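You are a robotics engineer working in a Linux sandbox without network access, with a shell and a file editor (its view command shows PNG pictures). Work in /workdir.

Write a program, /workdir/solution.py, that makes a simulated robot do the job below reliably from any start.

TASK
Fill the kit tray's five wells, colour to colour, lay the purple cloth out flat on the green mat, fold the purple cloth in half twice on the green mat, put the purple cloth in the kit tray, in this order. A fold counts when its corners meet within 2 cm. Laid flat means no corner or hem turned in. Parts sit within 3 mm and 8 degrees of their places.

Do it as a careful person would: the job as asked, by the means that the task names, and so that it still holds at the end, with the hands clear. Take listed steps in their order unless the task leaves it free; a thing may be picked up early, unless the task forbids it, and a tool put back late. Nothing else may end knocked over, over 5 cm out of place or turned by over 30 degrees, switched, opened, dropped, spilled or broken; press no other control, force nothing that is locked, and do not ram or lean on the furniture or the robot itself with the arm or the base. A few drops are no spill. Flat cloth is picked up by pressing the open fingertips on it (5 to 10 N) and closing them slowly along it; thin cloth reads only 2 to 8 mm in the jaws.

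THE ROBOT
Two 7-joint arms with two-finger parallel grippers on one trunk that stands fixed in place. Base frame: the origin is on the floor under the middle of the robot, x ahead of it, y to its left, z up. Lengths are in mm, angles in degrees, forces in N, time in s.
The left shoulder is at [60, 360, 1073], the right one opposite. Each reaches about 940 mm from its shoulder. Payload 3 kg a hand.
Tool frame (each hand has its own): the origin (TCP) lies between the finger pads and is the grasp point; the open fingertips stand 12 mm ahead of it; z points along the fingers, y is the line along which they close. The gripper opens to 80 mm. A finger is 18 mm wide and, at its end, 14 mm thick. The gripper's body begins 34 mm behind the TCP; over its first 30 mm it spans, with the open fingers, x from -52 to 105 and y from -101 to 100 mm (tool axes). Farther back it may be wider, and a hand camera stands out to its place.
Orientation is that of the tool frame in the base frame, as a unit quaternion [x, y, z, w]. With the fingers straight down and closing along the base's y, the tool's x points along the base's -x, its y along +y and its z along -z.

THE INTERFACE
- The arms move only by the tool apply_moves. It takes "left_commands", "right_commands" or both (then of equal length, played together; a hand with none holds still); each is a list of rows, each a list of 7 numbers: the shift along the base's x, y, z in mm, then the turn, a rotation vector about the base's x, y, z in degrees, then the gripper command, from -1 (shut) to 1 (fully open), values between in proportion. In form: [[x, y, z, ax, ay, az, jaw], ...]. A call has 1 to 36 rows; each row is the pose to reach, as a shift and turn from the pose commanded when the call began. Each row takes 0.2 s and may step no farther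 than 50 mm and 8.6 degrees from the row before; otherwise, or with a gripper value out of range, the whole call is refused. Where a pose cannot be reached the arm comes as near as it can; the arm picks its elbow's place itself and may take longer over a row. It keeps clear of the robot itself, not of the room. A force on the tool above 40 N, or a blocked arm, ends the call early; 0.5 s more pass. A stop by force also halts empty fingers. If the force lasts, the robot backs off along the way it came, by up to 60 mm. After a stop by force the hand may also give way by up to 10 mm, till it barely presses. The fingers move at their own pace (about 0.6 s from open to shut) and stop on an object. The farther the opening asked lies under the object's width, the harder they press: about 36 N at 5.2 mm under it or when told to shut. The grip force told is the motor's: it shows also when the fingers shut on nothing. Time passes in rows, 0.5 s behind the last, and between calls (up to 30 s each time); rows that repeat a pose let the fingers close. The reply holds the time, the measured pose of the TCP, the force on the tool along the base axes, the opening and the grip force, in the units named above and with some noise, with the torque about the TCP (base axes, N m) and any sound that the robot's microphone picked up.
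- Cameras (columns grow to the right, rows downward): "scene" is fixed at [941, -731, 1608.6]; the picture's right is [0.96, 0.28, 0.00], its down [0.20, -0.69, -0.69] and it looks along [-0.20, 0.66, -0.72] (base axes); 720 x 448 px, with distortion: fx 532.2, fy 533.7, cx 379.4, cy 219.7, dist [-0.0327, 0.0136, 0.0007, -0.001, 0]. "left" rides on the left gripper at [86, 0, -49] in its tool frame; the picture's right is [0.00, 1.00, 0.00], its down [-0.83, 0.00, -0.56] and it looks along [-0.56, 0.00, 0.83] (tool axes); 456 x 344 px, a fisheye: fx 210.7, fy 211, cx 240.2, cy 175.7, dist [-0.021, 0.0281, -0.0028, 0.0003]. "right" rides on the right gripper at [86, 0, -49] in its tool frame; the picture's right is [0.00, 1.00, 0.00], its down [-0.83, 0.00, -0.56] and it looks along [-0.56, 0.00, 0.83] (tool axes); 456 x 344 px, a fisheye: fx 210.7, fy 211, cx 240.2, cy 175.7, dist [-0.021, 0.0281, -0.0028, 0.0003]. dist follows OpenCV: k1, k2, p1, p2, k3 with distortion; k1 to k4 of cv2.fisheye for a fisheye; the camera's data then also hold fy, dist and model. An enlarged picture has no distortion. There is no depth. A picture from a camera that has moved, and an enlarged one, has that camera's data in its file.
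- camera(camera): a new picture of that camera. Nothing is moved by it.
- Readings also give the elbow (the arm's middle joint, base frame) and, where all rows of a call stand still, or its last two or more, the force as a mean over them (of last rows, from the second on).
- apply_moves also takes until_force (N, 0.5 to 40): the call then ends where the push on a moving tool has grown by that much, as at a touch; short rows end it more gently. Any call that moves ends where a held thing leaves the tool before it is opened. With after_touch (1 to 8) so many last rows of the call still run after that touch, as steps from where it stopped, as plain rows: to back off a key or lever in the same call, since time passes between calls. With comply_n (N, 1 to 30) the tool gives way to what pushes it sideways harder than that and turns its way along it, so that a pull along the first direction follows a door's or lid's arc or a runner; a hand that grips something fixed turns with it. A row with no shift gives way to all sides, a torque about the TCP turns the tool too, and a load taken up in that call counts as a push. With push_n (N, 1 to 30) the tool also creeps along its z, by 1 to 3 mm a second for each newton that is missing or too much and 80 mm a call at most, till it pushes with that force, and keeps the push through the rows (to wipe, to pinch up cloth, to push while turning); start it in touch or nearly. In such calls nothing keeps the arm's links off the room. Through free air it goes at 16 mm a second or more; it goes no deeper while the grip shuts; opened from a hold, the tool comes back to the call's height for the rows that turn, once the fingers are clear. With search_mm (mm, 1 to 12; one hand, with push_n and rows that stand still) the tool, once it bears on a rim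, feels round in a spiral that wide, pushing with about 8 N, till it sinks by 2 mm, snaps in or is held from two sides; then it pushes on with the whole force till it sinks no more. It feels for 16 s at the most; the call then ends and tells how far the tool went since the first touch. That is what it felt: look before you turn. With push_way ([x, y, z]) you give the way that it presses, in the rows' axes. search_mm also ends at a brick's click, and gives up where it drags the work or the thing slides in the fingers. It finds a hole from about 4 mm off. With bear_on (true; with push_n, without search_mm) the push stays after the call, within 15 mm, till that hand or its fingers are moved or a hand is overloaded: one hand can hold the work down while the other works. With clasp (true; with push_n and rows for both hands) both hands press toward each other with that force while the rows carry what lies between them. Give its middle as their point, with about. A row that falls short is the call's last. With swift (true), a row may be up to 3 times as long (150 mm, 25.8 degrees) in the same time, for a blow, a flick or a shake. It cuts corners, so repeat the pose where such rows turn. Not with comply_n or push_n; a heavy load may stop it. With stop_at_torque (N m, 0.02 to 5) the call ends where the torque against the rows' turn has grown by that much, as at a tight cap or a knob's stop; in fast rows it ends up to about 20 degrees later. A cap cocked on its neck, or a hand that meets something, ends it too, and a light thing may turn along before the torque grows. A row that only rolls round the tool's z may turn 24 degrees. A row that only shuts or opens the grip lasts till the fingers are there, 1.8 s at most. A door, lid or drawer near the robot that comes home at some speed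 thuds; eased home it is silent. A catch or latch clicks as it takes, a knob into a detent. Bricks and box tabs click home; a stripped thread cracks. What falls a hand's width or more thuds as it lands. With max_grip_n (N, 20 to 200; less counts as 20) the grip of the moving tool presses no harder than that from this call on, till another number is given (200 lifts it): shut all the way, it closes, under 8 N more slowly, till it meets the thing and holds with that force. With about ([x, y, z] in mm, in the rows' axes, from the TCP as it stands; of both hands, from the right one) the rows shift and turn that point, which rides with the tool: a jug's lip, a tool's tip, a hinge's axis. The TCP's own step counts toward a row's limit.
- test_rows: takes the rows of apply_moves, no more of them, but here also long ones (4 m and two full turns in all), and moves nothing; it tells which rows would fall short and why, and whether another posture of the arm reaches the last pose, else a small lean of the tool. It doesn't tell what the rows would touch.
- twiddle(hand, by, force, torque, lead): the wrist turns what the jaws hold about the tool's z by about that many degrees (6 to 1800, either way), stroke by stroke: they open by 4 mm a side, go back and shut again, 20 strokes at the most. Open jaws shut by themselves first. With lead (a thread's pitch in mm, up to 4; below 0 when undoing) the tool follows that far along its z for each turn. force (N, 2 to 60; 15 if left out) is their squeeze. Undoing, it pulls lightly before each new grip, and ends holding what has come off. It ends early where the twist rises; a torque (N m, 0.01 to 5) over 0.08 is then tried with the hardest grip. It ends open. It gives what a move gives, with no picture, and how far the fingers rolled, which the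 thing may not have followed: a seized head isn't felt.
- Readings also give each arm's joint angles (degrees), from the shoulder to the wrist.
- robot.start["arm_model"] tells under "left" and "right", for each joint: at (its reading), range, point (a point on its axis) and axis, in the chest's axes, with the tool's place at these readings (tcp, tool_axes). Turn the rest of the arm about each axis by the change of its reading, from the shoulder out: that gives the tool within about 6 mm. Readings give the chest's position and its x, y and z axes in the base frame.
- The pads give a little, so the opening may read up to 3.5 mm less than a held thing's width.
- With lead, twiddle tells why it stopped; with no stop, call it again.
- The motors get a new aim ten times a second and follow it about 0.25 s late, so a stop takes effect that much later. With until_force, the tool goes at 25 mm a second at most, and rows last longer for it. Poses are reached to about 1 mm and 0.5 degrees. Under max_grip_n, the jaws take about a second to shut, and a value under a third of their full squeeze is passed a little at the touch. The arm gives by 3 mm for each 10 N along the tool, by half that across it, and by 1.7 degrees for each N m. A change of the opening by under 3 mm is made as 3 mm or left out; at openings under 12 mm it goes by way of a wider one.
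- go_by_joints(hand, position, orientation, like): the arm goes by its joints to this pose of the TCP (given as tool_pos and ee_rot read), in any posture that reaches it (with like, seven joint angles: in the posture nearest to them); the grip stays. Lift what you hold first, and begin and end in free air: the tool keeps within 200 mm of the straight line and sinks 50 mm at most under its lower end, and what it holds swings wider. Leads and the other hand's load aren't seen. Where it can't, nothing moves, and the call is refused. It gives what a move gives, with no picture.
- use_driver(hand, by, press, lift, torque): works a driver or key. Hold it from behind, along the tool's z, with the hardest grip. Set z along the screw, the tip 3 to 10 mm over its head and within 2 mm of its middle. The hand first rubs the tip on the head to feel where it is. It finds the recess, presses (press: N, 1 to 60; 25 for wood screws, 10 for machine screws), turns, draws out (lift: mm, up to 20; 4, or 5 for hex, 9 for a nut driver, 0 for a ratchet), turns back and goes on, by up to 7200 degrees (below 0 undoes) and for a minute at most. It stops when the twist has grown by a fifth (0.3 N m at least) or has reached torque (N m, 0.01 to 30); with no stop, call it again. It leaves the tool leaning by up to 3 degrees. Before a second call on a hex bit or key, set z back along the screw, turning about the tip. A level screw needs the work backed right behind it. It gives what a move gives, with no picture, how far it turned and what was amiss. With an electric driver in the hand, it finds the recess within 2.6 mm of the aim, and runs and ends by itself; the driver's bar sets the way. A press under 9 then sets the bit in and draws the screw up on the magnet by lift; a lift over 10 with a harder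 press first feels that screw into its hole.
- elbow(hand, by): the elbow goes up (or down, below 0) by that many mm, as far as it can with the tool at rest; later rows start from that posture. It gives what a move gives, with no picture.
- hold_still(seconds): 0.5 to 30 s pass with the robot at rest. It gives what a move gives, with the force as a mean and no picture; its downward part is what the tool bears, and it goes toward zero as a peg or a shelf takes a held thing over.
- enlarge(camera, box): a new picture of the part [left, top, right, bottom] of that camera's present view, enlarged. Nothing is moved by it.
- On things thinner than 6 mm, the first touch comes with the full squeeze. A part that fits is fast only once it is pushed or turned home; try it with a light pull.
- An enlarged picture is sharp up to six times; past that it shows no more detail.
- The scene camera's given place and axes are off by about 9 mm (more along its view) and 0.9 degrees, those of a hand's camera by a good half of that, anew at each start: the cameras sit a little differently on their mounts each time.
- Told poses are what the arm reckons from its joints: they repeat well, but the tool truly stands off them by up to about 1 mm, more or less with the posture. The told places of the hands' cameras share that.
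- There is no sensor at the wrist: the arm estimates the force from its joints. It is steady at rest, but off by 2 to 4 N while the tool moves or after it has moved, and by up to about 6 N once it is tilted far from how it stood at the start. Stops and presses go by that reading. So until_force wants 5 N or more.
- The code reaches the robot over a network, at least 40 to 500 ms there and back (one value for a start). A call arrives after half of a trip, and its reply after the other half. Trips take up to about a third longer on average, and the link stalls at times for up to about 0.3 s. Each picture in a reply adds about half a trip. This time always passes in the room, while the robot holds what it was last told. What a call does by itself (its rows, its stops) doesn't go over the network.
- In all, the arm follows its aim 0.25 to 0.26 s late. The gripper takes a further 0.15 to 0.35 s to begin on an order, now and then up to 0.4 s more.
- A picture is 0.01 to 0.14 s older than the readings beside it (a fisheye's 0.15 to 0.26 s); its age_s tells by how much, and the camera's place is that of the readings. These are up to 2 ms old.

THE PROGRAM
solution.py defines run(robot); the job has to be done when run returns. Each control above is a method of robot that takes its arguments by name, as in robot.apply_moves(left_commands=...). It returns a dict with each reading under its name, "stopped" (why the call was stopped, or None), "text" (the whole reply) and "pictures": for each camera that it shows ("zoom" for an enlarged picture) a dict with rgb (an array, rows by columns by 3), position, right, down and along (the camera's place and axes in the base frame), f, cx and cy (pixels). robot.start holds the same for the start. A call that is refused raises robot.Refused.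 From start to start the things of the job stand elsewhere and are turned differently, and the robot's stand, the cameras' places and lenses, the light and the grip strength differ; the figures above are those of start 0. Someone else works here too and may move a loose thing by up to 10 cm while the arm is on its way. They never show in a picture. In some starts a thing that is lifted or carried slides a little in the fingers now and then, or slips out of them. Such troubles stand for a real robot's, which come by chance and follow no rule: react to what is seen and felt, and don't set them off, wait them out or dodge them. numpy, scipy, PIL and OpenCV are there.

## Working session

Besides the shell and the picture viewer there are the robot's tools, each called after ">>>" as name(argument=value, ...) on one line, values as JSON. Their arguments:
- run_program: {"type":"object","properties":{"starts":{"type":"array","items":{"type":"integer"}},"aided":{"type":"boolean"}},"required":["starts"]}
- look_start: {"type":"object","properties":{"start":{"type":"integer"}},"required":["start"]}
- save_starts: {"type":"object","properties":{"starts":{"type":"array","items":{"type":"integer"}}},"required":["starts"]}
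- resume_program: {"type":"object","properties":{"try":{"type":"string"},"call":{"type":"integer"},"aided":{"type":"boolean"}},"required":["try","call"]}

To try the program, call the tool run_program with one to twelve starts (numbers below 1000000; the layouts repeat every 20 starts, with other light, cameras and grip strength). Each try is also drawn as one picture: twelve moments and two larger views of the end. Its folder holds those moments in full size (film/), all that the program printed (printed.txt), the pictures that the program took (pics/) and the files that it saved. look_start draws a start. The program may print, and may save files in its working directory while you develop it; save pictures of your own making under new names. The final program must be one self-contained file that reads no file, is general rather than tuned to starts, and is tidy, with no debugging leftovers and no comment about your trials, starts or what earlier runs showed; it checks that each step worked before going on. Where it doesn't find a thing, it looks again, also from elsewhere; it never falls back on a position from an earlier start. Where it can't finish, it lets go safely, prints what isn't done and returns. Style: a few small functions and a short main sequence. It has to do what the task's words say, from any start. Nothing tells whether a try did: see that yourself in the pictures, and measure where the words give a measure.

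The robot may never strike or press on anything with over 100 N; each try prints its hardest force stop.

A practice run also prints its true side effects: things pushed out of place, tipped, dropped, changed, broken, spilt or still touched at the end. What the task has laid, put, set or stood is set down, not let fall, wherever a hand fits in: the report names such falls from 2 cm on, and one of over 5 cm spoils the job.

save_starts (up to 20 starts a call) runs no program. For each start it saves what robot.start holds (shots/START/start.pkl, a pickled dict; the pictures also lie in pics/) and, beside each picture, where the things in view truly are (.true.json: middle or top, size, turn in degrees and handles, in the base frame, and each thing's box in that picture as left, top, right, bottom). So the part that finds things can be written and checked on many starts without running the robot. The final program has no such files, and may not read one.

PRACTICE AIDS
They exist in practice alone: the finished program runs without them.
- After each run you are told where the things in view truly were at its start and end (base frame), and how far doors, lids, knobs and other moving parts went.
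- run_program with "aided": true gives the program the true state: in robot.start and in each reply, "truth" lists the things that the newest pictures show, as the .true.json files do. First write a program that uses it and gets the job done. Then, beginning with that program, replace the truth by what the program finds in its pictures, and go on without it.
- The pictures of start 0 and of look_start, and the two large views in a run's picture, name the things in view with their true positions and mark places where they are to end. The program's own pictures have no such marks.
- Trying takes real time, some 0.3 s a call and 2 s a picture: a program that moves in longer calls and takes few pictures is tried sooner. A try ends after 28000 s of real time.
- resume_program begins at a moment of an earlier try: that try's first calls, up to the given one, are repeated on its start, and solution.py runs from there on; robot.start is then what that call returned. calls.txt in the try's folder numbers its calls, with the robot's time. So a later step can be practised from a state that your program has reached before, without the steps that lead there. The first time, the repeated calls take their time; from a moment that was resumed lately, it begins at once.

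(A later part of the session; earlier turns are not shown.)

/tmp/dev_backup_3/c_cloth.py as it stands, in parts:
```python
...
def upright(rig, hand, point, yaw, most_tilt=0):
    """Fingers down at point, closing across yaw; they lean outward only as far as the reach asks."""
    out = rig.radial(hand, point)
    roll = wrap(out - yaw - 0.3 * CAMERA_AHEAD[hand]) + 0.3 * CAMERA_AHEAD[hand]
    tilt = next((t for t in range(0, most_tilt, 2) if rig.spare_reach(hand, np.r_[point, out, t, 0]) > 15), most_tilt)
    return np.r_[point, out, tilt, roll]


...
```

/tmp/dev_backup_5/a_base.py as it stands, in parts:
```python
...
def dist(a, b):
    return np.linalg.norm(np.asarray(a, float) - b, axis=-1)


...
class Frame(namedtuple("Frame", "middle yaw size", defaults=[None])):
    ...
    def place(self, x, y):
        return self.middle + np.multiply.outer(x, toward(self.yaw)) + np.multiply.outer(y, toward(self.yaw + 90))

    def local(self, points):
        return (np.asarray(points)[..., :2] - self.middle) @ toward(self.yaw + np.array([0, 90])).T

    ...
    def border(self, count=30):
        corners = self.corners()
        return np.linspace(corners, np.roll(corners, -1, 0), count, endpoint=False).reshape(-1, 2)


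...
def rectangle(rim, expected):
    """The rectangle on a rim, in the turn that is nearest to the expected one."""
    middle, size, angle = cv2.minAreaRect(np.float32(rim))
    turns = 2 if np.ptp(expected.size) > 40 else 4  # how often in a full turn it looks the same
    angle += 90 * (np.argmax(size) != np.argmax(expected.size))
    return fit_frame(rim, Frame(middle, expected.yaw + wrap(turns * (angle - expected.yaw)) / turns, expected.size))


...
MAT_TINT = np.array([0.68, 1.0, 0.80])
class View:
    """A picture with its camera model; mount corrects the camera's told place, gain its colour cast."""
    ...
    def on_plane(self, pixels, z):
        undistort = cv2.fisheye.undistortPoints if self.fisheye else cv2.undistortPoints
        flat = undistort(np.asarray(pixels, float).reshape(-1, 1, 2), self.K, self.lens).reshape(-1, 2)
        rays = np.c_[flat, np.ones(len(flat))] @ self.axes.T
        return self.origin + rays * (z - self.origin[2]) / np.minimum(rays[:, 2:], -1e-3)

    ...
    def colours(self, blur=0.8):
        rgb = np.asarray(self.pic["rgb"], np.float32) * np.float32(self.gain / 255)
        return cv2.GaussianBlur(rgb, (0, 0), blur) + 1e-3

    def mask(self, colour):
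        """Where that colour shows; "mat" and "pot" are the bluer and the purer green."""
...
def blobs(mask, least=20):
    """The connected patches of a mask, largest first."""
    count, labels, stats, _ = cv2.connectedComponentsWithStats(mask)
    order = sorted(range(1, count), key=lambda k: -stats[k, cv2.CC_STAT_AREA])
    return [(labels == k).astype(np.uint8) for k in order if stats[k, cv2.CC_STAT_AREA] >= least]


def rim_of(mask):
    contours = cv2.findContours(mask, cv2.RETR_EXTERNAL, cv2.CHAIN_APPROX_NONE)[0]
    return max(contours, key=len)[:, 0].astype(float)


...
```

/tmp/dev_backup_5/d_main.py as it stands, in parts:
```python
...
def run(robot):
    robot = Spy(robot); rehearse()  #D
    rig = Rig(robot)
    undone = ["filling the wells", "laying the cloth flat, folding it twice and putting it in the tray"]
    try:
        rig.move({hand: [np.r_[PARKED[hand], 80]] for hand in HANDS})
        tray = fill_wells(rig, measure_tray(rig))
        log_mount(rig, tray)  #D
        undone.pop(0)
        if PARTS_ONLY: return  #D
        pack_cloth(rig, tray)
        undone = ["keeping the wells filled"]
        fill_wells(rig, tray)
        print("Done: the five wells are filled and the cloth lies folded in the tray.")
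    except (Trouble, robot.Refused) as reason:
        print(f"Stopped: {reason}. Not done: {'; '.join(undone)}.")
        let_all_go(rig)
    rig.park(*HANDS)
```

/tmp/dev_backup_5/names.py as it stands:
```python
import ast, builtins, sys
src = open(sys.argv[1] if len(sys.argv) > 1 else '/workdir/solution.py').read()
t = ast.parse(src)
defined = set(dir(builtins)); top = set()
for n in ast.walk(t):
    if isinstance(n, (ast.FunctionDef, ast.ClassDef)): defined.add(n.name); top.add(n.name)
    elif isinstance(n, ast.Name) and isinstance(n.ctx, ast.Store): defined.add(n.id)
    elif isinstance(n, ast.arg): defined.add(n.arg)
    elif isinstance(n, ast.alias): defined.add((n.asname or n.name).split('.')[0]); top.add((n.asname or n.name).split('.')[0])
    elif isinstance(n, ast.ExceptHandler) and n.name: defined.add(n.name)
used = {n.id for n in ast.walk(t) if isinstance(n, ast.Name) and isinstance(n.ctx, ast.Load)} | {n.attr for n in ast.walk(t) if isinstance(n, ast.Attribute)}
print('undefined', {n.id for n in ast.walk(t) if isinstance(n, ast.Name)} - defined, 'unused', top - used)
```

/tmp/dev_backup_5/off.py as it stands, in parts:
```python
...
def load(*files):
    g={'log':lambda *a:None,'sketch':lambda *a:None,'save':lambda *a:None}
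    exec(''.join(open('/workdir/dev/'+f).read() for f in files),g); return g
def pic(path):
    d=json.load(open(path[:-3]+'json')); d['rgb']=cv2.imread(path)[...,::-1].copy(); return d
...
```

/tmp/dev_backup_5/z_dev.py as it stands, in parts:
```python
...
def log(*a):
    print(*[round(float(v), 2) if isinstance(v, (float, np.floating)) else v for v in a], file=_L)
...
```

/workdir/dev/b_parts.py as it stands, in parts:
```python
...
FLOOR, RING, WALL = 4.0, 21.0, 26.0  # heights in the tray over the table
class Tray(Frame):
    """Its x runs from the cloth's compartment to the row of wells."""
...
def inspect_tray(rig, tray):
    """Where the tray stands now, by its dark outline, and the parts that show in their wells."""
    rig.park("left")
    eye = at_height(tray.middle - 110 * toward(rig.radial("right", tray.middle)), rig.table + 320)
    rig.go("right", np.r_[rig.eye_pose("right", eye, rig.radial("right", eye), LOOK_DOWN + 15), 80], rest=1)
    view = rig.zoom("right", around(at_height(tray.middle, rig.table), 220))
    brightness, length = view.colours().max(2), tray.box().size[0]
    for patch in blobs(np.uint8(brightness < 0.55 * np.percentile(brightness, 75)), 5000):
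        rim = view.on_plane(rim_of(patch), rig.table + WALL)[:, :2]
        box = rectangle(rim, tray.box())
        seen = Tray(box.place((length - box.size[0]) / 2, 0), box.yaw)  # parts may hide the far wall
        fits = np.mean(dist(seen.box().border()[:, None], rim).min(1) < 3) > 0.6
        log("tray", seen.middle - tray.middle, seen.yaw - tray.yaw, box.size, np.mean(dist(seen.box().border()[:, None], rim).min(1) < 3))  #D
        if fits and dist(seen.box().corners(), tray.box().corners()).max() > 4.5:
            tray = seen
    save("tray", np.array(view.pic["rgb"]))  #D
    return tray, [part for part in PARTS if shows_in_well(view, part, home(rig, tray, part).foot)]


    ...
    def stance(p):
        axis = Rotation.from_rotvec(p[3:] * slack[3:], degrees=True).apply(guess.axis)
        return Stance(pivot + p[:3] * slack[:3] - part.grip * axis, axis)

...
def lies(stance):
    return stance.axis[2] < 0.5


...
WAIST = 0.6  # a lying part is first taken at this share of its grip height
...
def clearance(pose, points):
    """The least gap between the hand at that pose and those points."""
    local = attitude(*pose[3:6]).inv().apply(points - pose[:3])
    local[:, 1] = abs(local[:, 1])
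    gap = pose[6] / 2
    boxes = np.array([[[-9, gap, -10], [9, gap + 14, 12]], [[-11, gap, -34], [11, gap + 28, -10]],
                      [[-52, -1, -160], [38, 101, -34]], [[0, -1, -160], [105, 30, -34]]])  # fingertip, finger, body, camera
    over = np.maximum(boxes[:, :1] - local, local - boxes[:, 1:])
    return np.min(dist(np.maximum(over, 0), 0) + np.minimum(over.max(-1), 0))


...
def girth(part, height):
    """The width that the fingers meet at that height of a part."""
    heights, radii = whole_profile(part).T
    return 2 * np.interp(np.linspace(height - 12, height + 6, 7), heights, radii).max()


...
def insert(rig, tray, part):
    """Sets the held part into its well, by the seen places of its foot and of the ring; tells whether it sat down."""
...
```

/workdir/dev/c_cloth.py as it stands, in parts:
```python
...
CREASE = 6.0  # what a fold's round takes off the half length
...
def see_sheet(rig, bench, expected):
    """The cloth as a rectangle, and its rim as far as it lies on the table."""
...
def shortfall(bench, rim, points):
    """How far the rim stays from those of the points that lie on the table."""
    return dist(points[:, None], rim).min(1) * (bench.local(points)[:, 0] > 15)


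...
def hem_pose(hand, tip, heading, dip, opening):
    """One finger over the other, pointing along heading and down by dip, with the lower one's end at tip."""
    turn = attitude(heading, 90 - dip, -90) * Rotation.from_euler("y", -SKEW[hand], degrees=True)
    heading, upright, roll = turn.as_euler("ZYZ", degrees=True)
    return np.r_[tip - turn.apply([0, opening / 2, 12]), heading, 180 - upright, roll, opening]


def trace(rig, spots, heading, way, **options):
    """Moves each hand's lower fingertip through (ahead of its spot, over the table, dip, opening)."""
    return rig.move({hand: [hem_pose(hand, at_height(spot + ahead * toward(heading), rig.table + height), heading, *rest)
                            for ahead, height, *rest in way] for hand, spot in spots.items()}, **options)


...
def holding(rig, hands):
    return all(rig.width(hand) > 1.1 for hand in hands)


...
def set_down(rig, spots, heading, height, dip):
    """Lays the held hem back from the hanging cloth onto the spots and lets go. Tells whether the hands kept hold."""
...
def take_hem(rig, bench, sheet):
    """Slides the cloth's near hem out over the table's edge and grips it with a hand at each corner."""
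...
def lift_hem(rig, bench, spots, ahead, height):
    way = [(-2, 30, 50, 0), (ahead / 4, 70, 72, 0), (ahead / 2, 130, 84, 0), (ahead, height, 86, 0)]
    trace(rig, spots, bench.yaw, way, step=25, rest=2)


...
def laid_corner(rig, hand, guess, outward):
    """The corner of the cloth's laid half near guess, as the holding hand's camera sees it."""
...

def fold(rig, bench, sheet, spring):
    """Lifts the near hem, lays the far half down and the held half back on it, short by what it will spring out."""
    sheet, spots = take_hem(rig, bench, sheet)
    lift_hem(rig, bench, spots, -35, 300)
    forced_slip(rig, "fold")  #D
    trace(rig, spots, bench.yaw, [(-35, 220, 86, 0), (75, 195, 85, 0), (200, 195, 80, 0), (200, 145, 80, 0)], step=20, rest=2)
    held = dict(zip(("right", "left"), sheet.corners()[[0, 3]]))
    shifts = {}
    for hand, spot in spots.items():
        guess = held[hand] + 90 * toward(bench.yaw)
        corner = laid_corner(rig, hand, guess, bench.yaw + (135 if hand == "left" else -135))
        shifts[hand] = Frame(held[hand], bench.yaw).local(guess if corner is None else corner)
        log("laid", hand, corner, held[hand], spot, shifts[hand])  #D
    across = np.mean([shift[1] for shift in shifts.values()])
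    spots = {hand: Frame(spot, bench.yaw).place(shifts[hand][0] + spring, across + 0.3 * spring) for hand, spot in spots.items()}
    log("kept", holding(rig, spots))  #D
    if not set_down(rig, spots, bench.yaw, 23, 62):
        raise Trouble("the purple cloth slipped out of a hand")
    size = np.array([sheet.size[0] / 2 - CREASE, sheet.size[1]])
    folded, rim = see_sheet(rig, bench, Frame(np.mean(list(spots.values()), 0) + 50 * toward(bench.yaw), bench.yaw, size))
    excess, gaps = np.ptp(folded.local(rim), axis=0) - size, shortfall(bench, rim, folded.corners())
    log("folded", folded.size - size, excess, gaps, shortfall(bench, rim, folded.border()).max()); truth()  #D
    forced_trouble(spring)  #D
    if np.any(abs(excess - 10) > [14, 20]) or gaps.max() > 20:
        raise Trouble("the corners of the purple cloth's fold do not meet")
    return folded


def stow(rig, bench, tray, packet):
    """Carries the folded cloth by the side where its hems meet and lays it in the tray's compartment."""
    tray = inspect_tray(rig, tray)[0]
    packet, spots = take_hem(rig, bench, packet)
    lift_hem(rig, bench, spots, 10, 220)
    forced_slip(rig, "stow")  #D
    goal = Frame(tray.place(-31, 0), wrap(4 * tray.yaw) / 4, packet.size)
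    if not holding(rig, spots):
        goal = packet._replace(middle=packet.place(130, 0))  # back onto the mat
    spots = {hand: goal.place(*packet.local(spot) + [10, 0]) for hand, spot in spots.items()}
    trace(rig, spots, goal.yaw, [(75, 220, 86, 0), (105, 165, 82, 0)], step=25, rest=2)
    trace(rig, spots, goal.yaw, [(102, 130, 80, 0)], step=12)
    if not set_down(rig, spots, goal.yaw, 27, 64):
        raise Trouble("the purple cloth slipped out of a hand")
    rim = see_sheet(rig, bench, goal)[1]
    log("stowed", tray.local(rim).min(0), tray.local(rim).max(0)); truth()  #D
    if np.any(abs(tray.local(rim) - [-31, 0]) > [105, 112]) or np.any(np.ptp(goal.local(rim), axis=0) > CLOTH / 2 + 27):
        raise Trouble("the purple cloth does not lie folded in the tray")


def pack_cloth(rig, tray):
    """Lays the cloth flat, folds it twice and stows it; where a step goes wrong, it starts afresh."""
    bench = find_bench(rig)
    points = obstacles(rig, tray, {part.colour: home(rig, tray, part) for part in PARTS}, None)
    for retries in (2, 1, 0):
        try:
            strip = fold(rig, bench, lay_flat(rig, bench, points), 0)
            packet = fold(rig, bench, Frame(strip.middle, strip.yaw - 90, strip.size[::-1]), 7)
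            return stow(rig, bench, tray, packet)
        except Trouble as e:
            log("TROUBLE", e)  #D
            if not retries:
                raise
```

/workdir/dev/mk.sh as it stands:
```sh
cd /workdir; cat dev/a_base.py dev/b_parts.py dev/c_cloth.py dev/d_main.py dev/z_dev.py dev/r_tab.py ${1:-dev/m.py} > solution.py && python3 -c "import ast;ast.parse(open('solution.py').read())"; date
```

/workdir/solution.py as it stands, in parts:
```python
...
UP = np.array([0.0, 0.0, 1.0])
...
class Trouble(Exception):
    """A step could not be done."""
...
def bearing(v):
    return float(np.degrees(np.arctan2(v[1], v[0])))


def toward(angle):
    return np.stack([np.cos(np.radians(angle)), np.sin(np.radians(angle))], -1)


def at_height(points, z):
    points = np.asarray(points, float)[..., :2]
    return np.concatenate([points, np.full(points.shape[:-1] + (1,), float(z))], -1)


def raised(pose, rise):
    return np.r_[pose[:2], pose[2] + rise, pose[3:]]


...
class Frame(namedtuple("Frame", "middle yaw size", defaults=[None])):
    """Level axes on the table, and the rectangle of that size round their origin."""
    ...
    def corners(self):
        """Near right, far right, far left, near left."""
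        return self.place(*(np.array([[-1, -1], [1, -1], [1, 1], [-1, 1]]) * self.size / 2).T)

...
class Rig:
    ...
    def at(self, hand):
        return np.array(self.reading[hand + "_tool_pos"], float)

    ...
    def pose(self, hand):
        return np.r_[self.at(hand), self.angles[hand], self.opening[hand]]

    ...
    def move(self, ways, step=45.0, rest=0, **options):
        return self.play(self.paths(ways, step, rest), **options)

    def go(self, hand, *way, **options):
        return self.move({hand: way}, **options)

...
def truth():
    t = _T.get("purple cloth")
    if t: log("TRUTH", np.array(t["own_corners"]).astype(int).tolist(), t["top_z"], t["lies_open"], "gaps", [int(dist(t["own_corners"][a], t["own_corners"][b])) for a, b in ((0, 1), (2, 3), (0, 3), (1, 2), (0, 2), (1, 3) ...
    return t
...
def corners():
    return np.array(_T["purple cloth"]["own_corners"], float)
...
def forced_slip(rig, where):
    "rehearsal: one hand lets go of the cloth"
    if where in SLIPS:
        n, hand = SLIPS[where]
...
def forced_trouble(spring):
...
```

```bash
cd /workdir && grep -n -e '^tray' -e '^saved.*tray' -e '^ring' -e ^plan runs/062_start7/log.txt | cut -c1-120 | head -60; echo; grep -e '^tray' runs/063_start213/log.txt; echo; for r in 061_start102 058_start9 059_start3; do echo $r; grep -e '^found green' -e '^refit green' -e 'left the tool' -e DROPPED -e '^plan' runs/$r/log.txt | head -7 | cut -c1-130; done
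```

```text
19:tray [-33.41  -0.68] 0.21 [285.9 206.7] 0.53
20:saved d001_tray
33:plan green [ 574.59  -14.29  778.98  -16.11   36.   -180.     52.2 ] 14.32 [ 872.24 -124.05  782.98   16.2    36.   -
50:tray [-34.96  -0.7 ] 0.28 [287.7  207.41] 0.5
51:saved d003_tray
70:plan orange [ 597.24 -273.83  784.99   14.11   40.   -180.     54.09] 14.37 [ 872.23  -35.05  788.98   26.8    40.   
83:ring [872.6  -35.35] [872.23 -35.05] foot [  1.46  -0.65 -45.78] [-0.03 -0.    1.  ]
90:tray [-35.86  -0.26] 0.38 [277.3  207.43] 0.53
91:saved d009_tray
109:plan red [ 616.67 -143.84  784.98  -48.78   30.   -180.     32.  ] -12.02 [ 872.26 -195.05  788.98   11.48   30.   -
125:tray [-23.21  -1.07] 0.31 [263.12 207.24] 0.61
126:saved d014_tray
146:plan red [ 616.34 -144.22  784.97  -93.8    30.   -180.     32.  ] 9.12 [ 849.51 -195.6   788.98   11.76   30.   -18
163:tray [16.69  1.12] -0.22 [245.75 206.93] 0.78
164:tray [-120.6     6.83] 19.44 [256. 208.] 0.21
165:saved d018_tray
191:plan red [ 799.28 -185.78  753.98   13.26    0.    -54.07   27.93] 3.15 None
211:tray [ 2.44 -0.56] 0.04 [246.3  207.69] 0.82
212:saved d026_tray
238:plan red [601.   118.11 753.98  41.46   0.    80.52  27.93] 62.42 None
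269:tray [ 0.79 -1.4 ] 0.03 [243.08 206.97] 0.82
270:saved d034_tray
290:plan red [ 624.6   108.62  784.98   39.69   30.   -180.     32.  ] 23.52 [ 865.88 -194.84  788.98   11.58   30.   -1
302:tray [ 1.66 -0.4 ] 0.02 [245.88 207.44] 0.8
303:saved d038_tray
329:plan red [631.98  45.82 753.98  35.35   0.    -8.94  27.93] 14.67 None
359:tray [ 0.51 -1.33] 0.1 [246.21 206.87] 0.78
360:saved d046_tray
381:plan red [ 629.97  103.65  784.98   39.12   30.   -180.     32.  ] 23.52 [ 865.88 -194.84  788.98   11.58   30.   -1
394:ring [ 872.43 -195.11] [ 865.88 -194.84] foot [  1.04   0.11 -45.99] [-0.01 -0.01  1.  ]
401:tray [ 1.75 -0.99] -0.05 [246.15 207.37] 0.79
402:tray [-118.46  -21.67] -70.61 [256. 208.] 0.13
403:saved d052_tray
422:plan green [ 603.37  -77.92  757.22   27.43    0.   -125.95   48.17] 1.76 None
439:tray [ 2.73 -0.76] -0.02 [244.01 207.06] 0.85
440:saved d057_tray
460:plan green [ 603.25  -78.13  757.3    27.42    0.   -125.97   48.17] 6.41 None
490:tray [ 4.05 -1.49] -0.16 [241.92 206.76] 0.91
491:saved d063_tray
505:plan green [ 620.23   84.81  779.08   38.44   36.   -180.     52.2 ] 16.23 [ 869.77 -125.59  782.98   11.14   36.   
518:ring [ 872.24 -124.42] [ 869.77 -125.59] foot [ -0.18  -0.58 -39.81] [ 0. -0.  1.]
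525:tray [0.24 1.58] 0.18 [254.47 207.51] 0.88
526:saved d067_tray
539:plan blue [ 783.18  104.8   803.98   32.73   36.   -180.     46.2 ] 35.96 [ 869.81  -82.59  807.98   48.91   36.   -
552:ring [872.38 -81.47] [869.81 -82.59] foot [  0.54  -0.25 -65.18] [0.01 0.01 1.  ]
559:tray [-0.6   0.69] 0.19 [255.03 206.45] 0.83
560:tray [-117.25  -24.2 ] -70.49 [256. 208.] 0.12
561:saved d071_tray
574:plan yellow [ 665.92  241.84  809.     44.8    32.   -180.     40.  ] 140.74 [ 869.73 -164.59  812.98   53.57   32. 
587:ring [ 872.48 -163.61] [ 869.73 -164.59] foot [  0.85  -0.06 -70.01] [-0.01 -0.    1.  ]
594:tray [1.51 0.84] 0.25 [225.28 208.29] 0.82
595:saved d075_tray

tray [-6.37 -0.11] 0.34 [256.23 207.74] 0.9
tray [ 1.87 -1.53] -0.34 [252.91 206.92] 0.87
tray [ 2.42 -2.65] -0.16 [251.52 206.22] 0.68
tray [ 2.87 -2.79] -0.35 [251.57 207.15] 0.72
tray [-0.63  0.54] -0.03 [238.08 207.83] 0.82
tray [0.1 0.4] 0.19 [251.43 206.89] 0.74
tray [ 0.08 -0.73] -0.08 [255.05 207.6 ] 0.82
tray [ 0.34 -0.82] -0.08 [255.   207.65] 0.82

061_start102
found green [592.13 -14.87 740.76] [ 0. -0.  1.] 0.52 0.92
plan green [ 592.13  -14.87  780.76   -7.04   36.   -180.     52.2 ] 12.68 [ 872.45 -123.68  784.78   16.21   36.   -180.     45.2
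refit green [0.17 0.05 0.32] [ 0. -0.  1.] 0.86 
found green [601.94  37.33 740.9 ] [-0. -0.  1.] 0.78 0.97
plan green [ 601.94   37.33  780.9    11.25   36.   -180.     52.2 ] 13.15 [ 872.45 -123.68  784.78   16.21   36.   -180.     45.2
refit green [-0.08  0.65  0.91] [-0.  0.  1.] 0.88 
#52 t=89.4 (3s) apply_moves  r:[608.9, 33.1, 860.1] F[0.8, -0.1, 2.2] w3.5 g0.0 q[2, 38, 34, 110, -94, 28, -82] e[308, -303, 1277]
058_start9
found green [578.96 -17.84 741.38] [ 0. -0.  1.] [0.61 0.91]
plan green [ 578.96  -17.84  781.38   -1.62   36.   -180.     52.2 ] 12.8 [ 872.79 -124.99  785.39   16.11   36.   -180.     45.2 
refit green [0.96 0.76 0.28] [0. 0. 1.] 0.92 
found green [613.95  70.74 741.58] [-0. -0.  1.] [0.86 0.97]
plan green [ 613.95   70.74  781.58   37.85   36.   -180.     52.2 ] 15.01 [ 872.79 -124.99  785.39   16.11   36.   -180.     45.2
refit green [3.33 2.86 0.6 ] [-0. -0.  1.] 0.9 
refit green [-0.31 -0.5  -0.5 ] [ 0.01 -0.    1.  ] 0.98 
059_start3
found green [578.5  -21.86 742.08] [0. 0. 1.] 0.59 0.94
plan green [ 578.5   -21.86  782.08   -6.89   36.   -180.     52.2 ] 12.47 [ 872.59 -124.85  786.1    16.14   36.   -180.     45.2
refit green [ 0.08 -0.21  0.11] [0. 0. 1.] 0.84 
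found green [633.48  24.02 742.16] [-0. -0.  1.] 0.84 0.89
plan green [ 633.48   24.02  782.16  -26.19   36.   -180.     52.2 ] 12.75 [ 872.59 -124.85  786.1    16.14   36.   -180.     45.2
refit green [-1.39  0.9   0.33] [-0. -0.  1.] 0.75 
refit green [-1.71 -0.32 -1.3 ] [-0.01  0.01  1.  ] 0.97 
```

```bash
cd /workdir && ls runs/063_start213/pics | sed -n '1,8p'; ls runs/063_start213/pics | wc -l; cat runs/063_start213/pics/$(ls runs/063_start213/pics | grep zoom.json | head -1); grep -e ^calib -e MOUNT runs/063_start213/log.txt; cat dev/off.py
```

```text
000_left.json
000_left.png
000_right.json
000_right.png
000_scene.json
000_scene.png
004_right.json
004_right.png
174
{"position": [719.4, -160.1, 1080.2], "right": [0.2902, -0.957, 0.001], "down": [-0.9569, -0.2902, 0.0074], "along": [-0.0068, -0.003, -1.0], "f": 233.1, "cx": 211.8, "cy": 270.4, "age_s": 0.223}calib left [  -2.66    1.23    3.93    0.09    0.02   -0.24  741.26  776.56 -109.73    0.33] 0.22 4
calib right [  -0.9    -5.07   -5.73   -0.37   -0.72    0.53  739.36  776.6  -109.3    -0.73] 0.58 4
MOUNT {'left': [-2.66, 1.23, 3.93, 0.09, 0.02, -0.24], 'right': [-0.9, -5.07, -5.73, -0.37, -0.72, 0.53]} {'left': [0.98, 1.0, 1.111], 'right': [0.935, 1.0, 1.126]} 739.36 Tray(middle=array([ 773.09, -112.2 ]), yaw=np.float64(-0.7403363378102443), size=None)
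import glob,json,re,sys,os,cv2,numpy as np
np.set_printoptions(precision=2,suppress=True,linewidth=200)
def load(*files):
    g={'log':lambda *a:None,'sketch':lambda *a:None,'save':lambda *a:None}
    exec(''.join(open('/workdir/dev/'+f).read() for f in files),g); return g
def pic(path):
    d=json.load(open(path[:-3]+'json')); d['rgb']=cv2.imread(path)[...,::-1].copy(); return d
def held_set(g,pattern):
    out=[]
    for run in sorted(glob.glob('/workdir/runs/'+pattern)):
        L=open(run+'/log.txt').read().splitlines()
        cal=[l for l in L if l.startswith('calib right')][-1]; cal=np.array(re.search(r'\[(.*?)\]',cal).group(1).split(),float)
        zc=[int(l.split()[0]) for l in open(run+'/calls.txt') if 'enlarge' in l]
        zs=sorted(glob.glob(run+'/pics/*_zoom.png')); zp=dict(zip(zc,zs))
        v=g['View'](pic(sorted(glob.glob(run+'/pics/*_right.png'))[1]),np.zeros(6),np.ones(3))
        green=v.colours()[v.mask('green')>0]; gain=g['MAT_TINT']/np.median(green/green[:,1:2],axis=0)
        first=False
        for i,l in enumerate(L):
            if l.startswith('rise'): first=True
            if l.startswith('refit') and first:
                first=False
                m=re.match(r'#(\d+) .*?r:\[(.*?)\]',L[i-1]); n=int(m.group(1)); at=np.array(m.group(2).split(','),float)
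                part=[p for p in g['PARTS'] if p.colour==l.split()[1]][0]
                out.append((run[-11:],part,g['View'](pic(zp[n+1]),cal[:6],gain),at))
    return out
```

```bash
cd /workdir && grep -e '^ring' -e '^depth' -e '^refit' runs/063_start213/log.txt | sed -n 1,24p | cut -c1-110; cat > dev/t4.py <<'EOF'
"offline: scores of the old and the seen tray in the inspection pictures"
import sys; sys.path.insert(0,'/workdir/dev')
from off import *
g=load('a_base.py','b_parts.py'); globals().update({k:v for k,v in g.items() if not k.startswith('__')})
rows=[]
for run in sorted(sum([glob.glob(f'/workdir/runs/{p}*') for p in sys.argv[1:]],[])):
    L=open(run+'/log.txt').read().splitlines()
    cal=[l for l in L if l.startswith('calib right')][-1]; cal=np.array(re.search(r'\[(.*?)\]',cal).group(1).split(),float)
    v=View(pic(sorted(glob.glob(run+'/pics/*_right.png'))[1]),np.zeros(6),np.ones(3))
    green=v.colours()[v.mask('green')>0]; gain=MAT_TINT/np.median(green/green[:,1:2],axis=0)
    tray=Tray(cal[7:9],cal[9]); table=cal[6]; out=[]
    for f in sorted(glob.glob(run+'/pics/*_zoom.json')):
        d=json.load(open(f))
        if abs(d['position'][2]-table-320)<3 and abs(d['position'][0]-672)<30 and abs(d['position'][1]+146)<12:
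            view=View(pic(f[:-4]+'png'),cal[:6],gain); b=view.colours().max(2)
            for patch in blobs(np.uint8(b<0.55*np.percentile(b,75)),5000)[:1]:
                rim=view.on_plane(rim_of(patch),table+WALL)[:,:2]
                res=[]
                for shift in ([0,0],[30,0],[-30,0],[0,30],[15,15],[60,-50]):
                    old=Tray(tray.middle+shift,tray.yaw)
                    box=rectangle(rim,old.box()); seen=Tray(box.place((256-box.size[0])/2,0),box.yaw)
                    sc=lambda t:np.mean(dist(t.box().border()[:,None],rim).min(1)<8)
                    res.append((sc(old),sc(seen),dist(seen.middle,tray.middle)))
                rows.append(np.array(res)); out.append(res[0])
    o=np.array(out); print(run[-12:],len(o),'old',o[:,0].min().round(2),'gain',(o[:,1]-o[:,0]).max().round(2),'err',o[:,2].round().astype(int))
R=np.array(rows)
for k in range(6):
    acc=R[:,k,1]>np.maximum(0.7,R[:,k,0]+0.2)
    print(k,'accepted',acc.mean().round(2),'err of accepted',np.percentile(R[acc,k,2],[50,90,100]) if acc.any() else None)
EOF
python3 dev/t4.py 063 062 061
```

```text
refit green [-2.68 -4.57  0.27] [-0. -0.  1.] 0.87 
refit green [1.2  0.39 1.04] [ 0.04 -0.    1.  ] 0.95 
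refit green [1.46 0.3  0.12] [ 0.03 -0.01  1.  ] 0.96 
ring [ 872.74 -124.98] [ 865.88 -124.06] foot [  1.46   0.3  -39.88] [ 0.03 -0.01  1.  ]
depth 15.94
refit orange [4.54 1.48 0.82] [-0. -0.  1.] 0.97 
refit orange [2.17 0.58 2.06] [-0.   -0.01  1.  ] 0.93 
refit orange [1.92 0.45 0.19] [-0.01 -0.02  1.  ] 0.93 
ring [872.58 -35.74] [866.49 -35.06] foot [  1.92   0.45 -45.81] [-0.01 -0.02  1.  ]
depth 16.37
refit blue [-1.57 -2.71 -0.05] [ 0. -0.  1.] 0.93 
refit blue [ 0.6   1.58 -0.21] [0.02 0.01 1.  ] 0.98 
refit blue [ 0.7   1.43 -0.06] [0.02 0.01 1.  ] 0.98 
ring [871.22 -81.1 ] [866.17 -81.06] foot [  0.7    1.43 -65.06] [0.02 0.01 1.  ]
depth -1.69
refit blue [0.02 0.88 0.51] [0.03 0.02 1.  ] 0.98 
refit blue [0.17 0.6  0.11] [0.03 0.02 1.  ] 0.98 
ring [871.38 -81.11] [866.17 -81.06] foot [  0.17   0.6  -65.58] [0.03 0.02 1.  ]
depth 16.53
refit red [-0.58  0.59 -0.07] [ 0. -0.  1.] 0.6 
refit red [1.42 0.62 0.43] [-0.   -0.01  1.  ] 0.92 
refit red [1.34 0.49 0.01] [-0.01 -0.01  1.  ] 0.91 
ring [ 872.02 -197.57] [ 867.74 -198.43] foot [  1.34   0.49 -45.99] [-0.01 -0.01  1.  ]
depth 16.95
061_start100 8 old 0.9 gain 0.02 err [2 2 2 2 2 2 2 2]
061_start101 8 old 0.89 gain 0.02 err [2 2 2 3 2 1 1 1]
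061_start102 13 old 0.9 gain 0.01 err [ 3  3  9  3  3  3 19  2  2  2  2  2  2]
061_start103 8 old 0.89 gain 0.01 err [1 1 2 1 1 1 0 1]
061_start104 8 old 0.91 gain 0.0 err [1 1 1 2 2 1 1 1]
061_start108 12 old 0.9 gain 0.01 err [2 2 2 2 2 2 3 2 2 3 2 2]
061_start109 8 old 0.89 gain 0.02 err [1 2 2 2 1 1 2 2]
061_start110 8 old 0.88 gain 0.03 err [ 3  4 15  2  2  1  2  2]
061_start118 8 old 0.9 gain 0.02 err [106 106 106   2   2   2   1   1]
061_start119 8 old 0.9 gain 0.0 err [2 2 2 2 2 2 2 2]
s/061_start7 30 old 0.86 gain 0.03 err [33 32  3  2 23  3  2  3  2  2  3  3  2  2  3  2  2  2  3  1  2  3  2  2  3  2  2  3  2  2]
062_start102 6 old 0.9 gain 0.02 err [16 19  2  2  2  2]
062_start108 10 old 0.89 gain 0.02 err [ 2  3  2  2  3 19  2  3  3  3]
/062_start11 9 old 0.89 gain 0.01 err [3 2 2 2 2 1 0 2 1]
/062_start12 8 old 0.9 gain 0.02 err [28  3  2  2  1  2  3  2]
s/062_start3 9 old 0.87 gain 0.02 err [2 2 1 1 1 1 1 1 1]
s/062_start5 12 old 0.88 gain 0.03 err [2 2 0 1 1 4 3 3 2 3 2 2]
s/062_start7 15 old 0.82 gain 0.04 err [33 35 36 23  7  4  6  5  6  5  4  3  2  3  1]
s/062_start9 9 old 0.91 gain 0.01 err [1 1 1 1 1 1 1 1 1]
063_start205 8 old 0.9 gain 0.01 err [2 2 2 2 2 1 2 2]
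063_start206 8 old 0.91 gain 0.0 err [36  2  1  2  1  1  1  1]
063_start207 8 old 0.88 gain 0.02 err [26 26 26  2  2  2  2  2]
063_start211 8 old 0.9 gain 0.01 err [2 2 1 1 1 1 1 1]
063_start212 8 old 0.88 gain 0.02 err [31  3  2  1  1  1  1  1]
063_start213 8 old 0.85 gain 0.05 err [6 5 5 5 5 4 5 5]
063_start214 8 old 0.91 gain 0.01 err [51  2  1  2  1  1  1  1]
063_start215 8 old 0.88 gain 0.03 err [39  2  2  2  2  1  2  2]
063_start216 9 old 0.9 gain 0.02 err [25  2 28  2  1  1  2  1  1]
063_start217 9 old 0.88 gain 0.03 err [2 2 2 2 2 1 1 2 1]
063_start220 8 old 0.9 gain 0.02 err [32  1  1  1  1  1  1  1]
063_start221 8 old 0.9 gain 0.02 err [2 2 2 2 2 2 2 2]
0 accepted 0.0 err of accepted None
1 accepted 0.92 err of accepted [ 1.79  3.06 23.23]
2 accepted 0.91 err of accepted [1.79 3.04 8.7 ]
3 accepted 0.92 err of accepted [ 1.79  3.06 23.23]
4 accepted 0.92 err of accepted [ 1.79  3.06 23.23]
5 accepted 0.92 err of accepted [ 1.79  3.06 23.23]
```

```bash
cd /workdir && python3 - <<'EOF'
def sub(p, pairs):
    s=open(p).read()
    for a,b in pairs:
        assert s.count(a)==1,(p,a,s.count(a))
        s=s.replace(a,b)
    open(p,'w').write(s)
s=open('dev/b_parts.py').read()
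old=s[s.index('        fits = np.mean(dist(seen.box().border()'):s.index('            tray = seen\n')]
sub('dev/b_parts.py',[(old,'''        old, new = (np.mean(dist(t.box().border()[:, None], rim).min(1) < 8) for t in (tray, seen))
        log("tray", seen.middle - tray.middle, seen.yaw - tray.yaw, box.size, old, new)  #D
        if new > max(0.7, old + 0.2):
''')])
sub('dev/c_cloth.py',[('packet.local(spot) + [10, 0]','packet.local(spot) + [14, 2]'),
 ('''        except Trouble as e:
            log("TROUBLE", e)  #D
''','''        except Trouble:
            import sys; log("TROUBLE", sys.exc_info()[1])  #D
''')])
EOF
cat > dev/final.py <<'EOF'
"builds the tidy solution.py"
text = "".join(open("/workdir/dev/" + f).read() for f in ("a_base.py", "b_parts.py", "c_cloth.py", "d_main.py"))
lines = [l for l in text.split("\n") if not l.rstrip().endswith("#D")]
open("/workdir/solution.py", "w").write("\n".join(lines))
compile("\n".join(lines), "solution.py", "exec")
for n, l in enumerate(lines, 1):
    if len(l) > 120: print(n, len(l), l)
print(len(lines), "lines")
EOF
python3 dev/final.py; python3 dev/names.py
```

```text
484 123     body = [foot + h * UP + r * across for h in np.linspace(24, height - 4, 9) for r in np.linspace(-0.6, 0.6, 7) * radius]
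697 125                       [[-52, -1, -160], [38, 101, -34]], [[0, -1, -160], [105, 30, -34]]])  # fingertip, finger, body, camera
725 121         takes = [np.r_[rig.upright("right", point, bearing(stance.axis) + flip, 20), girth(part, WAIST * part.grip) + 12]
759 130     if not rig.go("right", np.r_[at_height(pose, min(rig.at("right")[2], rig.table + 135)), pose[3:]], raised(pose, 25), step=35):
939 122         waiting = [part for part in loose if not lies(stances[part.colour]) and any(p.colour in part.after for p in todo)]
1044 121     return rig.move({hand: [hem_pose(hand, at_height(spot + ahead * toward(heading), rig.table + height), heading, *rest)
1296 126     trace(rig, spots, bench.yaw, [(-35, 220, 86, 0), (75, 195, 85, 0), (200, 195, 80, 0), (200, 145, 80, 0)], step=20, rest=2)
1304 129     spots = {hand: Frame(spot, bench.yaw).place(shifts[hand][0] + spring, across + 0.3 * spring) for hand, spot in spots.items()}
1308 122     folded, rim = see_sheet(rig, bench, Frame(np.mean(list(spots.values()), 0) + 50 * toward(bench.yaw), bench.yaw, size))
1373 lines
undefined set() unused {'run', '__init__'}
```

```bash
cd /workdir && python3 - <<'EOF'
def sub(p, pairs):
    s=open(p).read()
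    for a,b in pairs:
        assert s.count(a)==1,(p,a,s.count(a))
        s=s.replace(a,b)
    open(p,'w').write(s)
sub('dev/b_parts.py',[
('''    body = [foot + h * UP + r * across for h in np.linspace(24, height - 4, 9) for r in np.linspace(-0.6, 0.6, 7) * radius]
''','''    body = [foot + h * UP + share * radius * across
            for h, share in product(np.linspace(24, height - 4, 9), np.linspace(-0.6, 0.6, 7))]
'''),
('''    boxes = np.array([[[-9, gap, -10], [9, gap + 14, 12]], [[-11, gap, -34], [11, gap + 28, -10]],
                      [[-52, -1, -160], [38, 101, -34]], [[0, -1, -160], [105, 30, -34]]])  # fingertip, finger, body, camera
''','''    boxes = np.array([[[-9, gap, -10], [9, gap + 14, 12]], [[-11, gap, -34], [11, gap + 28, -10]],  # the finger
                      [[-52, -1, -160], [38, 101, -34]], [[0, -1, -160], [105, 30, -34]]])          # body and camera
'''),
('''        takes = [np.r_[rig.upright("right", point, bearing(stance.axis) + flip, 20), girth(part, WAIST * part.grip) + 12]
                 for flip in (0, 180)]
''','''        opening = girth(part, WAIST * part.grip) + 12
        takes = [np.r_[rig.upright("right", point, bearing(stance.axis) + flip, 20), opening] for flip in (0, 180)]
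'''),
('''    if not rig.go("right", np.r_[at_height(pose, min(rig.at("right")[2], rig.table + 135)), pose[3:]], raised(pose, 25), step=35):
''','''    over = np.r_[at_height(pose, min(rig.at("right")[2], rig.table + 135)), pose[3:]]
    if not rig.go("right", over, raised(pose, 25), step=35):
'''),
('''        waiting = [part for part in loose if not lies(stances[part.colour]) and any(p.colour in part.after for p in todo)]
''','''        waiting = [part for part in loose
                   if not lies(stances[part.colour]) and any(other.colour in part.after for other in todo)]
'''),
])
sub('dev/c_cloth.py',[
('''    return rig.move({hand: [hem_pose(hand, at_height(spot + ahead * toward(heading), rig.table + height), heading, *rest)
                            for ahead, height, *rest in way] for hand, spot in spots.items()}, **options)
''','''    ways = {hand: [hem_pose(hand, at_height(spot + ahead * toward(heading), rig.table + height), heading, dip, opening)
                   for ahead, height, dip, opening in way] for hand, spot in spots.items()}
    return rig.move(ways, **options)
'''),
])
s=open('dev/c_cloth.py').read()
old=s[s.index('def fold(rig'):s.index('def stow(')]
new='''def aim_fold(rig, bench, sheet, spots, spring):
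    """Where the hands must go to put the corners that they hold on the two that are laid."""
    shifts = {}
    for hand, held in zip(("right", "left"), sheet.corners()[[0, 3]]):
        guess = held + 90 * toward(bench.yaw)
        corner = laid_corner(rig, hand, guess, bench.yaw + (135 if hand == "left" else -135))
        shifts[hand] = Frame(held, bench.yaw).local(guess if corner is None else corner)
        log("laid", hand, corner, held, spots[hand], shifts[hand])  #D
    across = np.mean([shift[1] for shift in shifts.values()]) + 0.3 * spring
    return {hand: Frame(spot, bench.yaw).place(shifts[hand][0] + spring, across) for hand, spot in spots.items()}


def fold(rig, bench, sheet, spring):
    """Lifts the near hem, lays the far half down and the held half back on it, short by what it will spring out."""
    sheet, spots = take_hem(rig, bench, sheet)
    lift_hem(rig, bench, spots, -35, 300)
    forced_slip(rig, "fold")  #D
    way = [(-35, 220, 86, 0), (75, 195, 85, 0), (200, 195, 80, 0), (200, 145, 80, 0)]
    trace(rig, spots, bench.yaw, way, step=20, rest=2)
    spots = aim_fold(rig, bench, sheet, spots, spring)
    log("kept", holding(rig, spots))  #D
    if not set_down(rig, spots, bench.yaw, 23, 62):
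        raise Trouble("the purple cloth slipped out of a hand")
    middle = np.mean(list(spots.values()), 0) + 50 * toward(bench.yaw)
    size = np.array([sheet.size[0] / 2 - CREASE, sheet.size[1]])
    folded, rim = see_sheet(rig, bench, Frame(middle, bench.yaw, size))
    excess, gaps = np.ptp(folded.local(rim), axis=0) - size, shortfall(bench, rim, folded.corners())
    log("folded", folded.size - size, excess, gaps, shortfall(bench, rim, folded.border()).max()); truth()  #D
    forced_trouble(spring)  #D
    if np.any(abs(excess - 10) > [14, 20]) or gaps.max() > 20:
        raise Trouble("the corners of the purple cloth's fold do not meet")
    return folded


'''
sub('dev/c_cloth.py',[(old,new)])
sub('dev/d_main.py',[('except (Trouble, robot.Refused) as reason:','except Exception as reason:')])
EOF
python3 dev/final.py; python3 dev/names.py; grep -n -i -e 'log(' -e 'save(' -e 'snap' -e 'truth' -e 'open(' -e 'start [0-9]' -e trial -e 'print(' solution.py; sed -n '/^# -* the job/,$p' solution.py; cp solution.py /tmp/tidy_1.py
```

```text
1383 lines
undefined set() unused {'run', '__init__'}
599:    rgb = np.log(view.colours())
1378:        print("Done: the five wells are filled and the cloth lies folded in the tray.")
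1380:        print(f"Stopped: {reason}. Not done: {'; '.join(undone)}.")
# ---------------------------------------------------------------- the job

def let_all_go(rig):
    """Lowers what the hands still hold, well over the table, till it rests on something, and opens them."""
    hands = [hand for hand in HANDS if rig.opening[hand] == 0 and holding(rig, [hand])]
    if hands:
        rig.move({hand: [np.maximum(rig.at(hand), [600, -np.inf, 0])] for hand in hands}, step=20)
        rig.move({hand: [at_height(rig.at(hand), rig.table)] for hand in hands}, step=5, until_force=6)
        rig.jaws(hands, max(rig.width(hand) for hand in hands) + 15)


def run(robot):
    rig = Rig(robot)
    undone = ["filling the wells", "laying the cloth flat, folding it twice and putting it in the tray"]
    try:
        rig.move({hand: [np.r_[PARKED[hand], 80]] for hand in HANDS})
        tray = fill_wells(rig, measure_tray(rig))
        undone.pop(0)
        pack_cloth(rig, tray)
        undone = ["keeping the wells filled"]
        fill_wells(rig, tray)
        print("Done: the five wells are filled and the cloth lies folded in the tray.")
    except Exception as reason:
        print(f"Stopped: {reason}. Not done: {'; '.join(undone)}.")
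        let_all_go(rig)
    rig.park(*HANDS)
```

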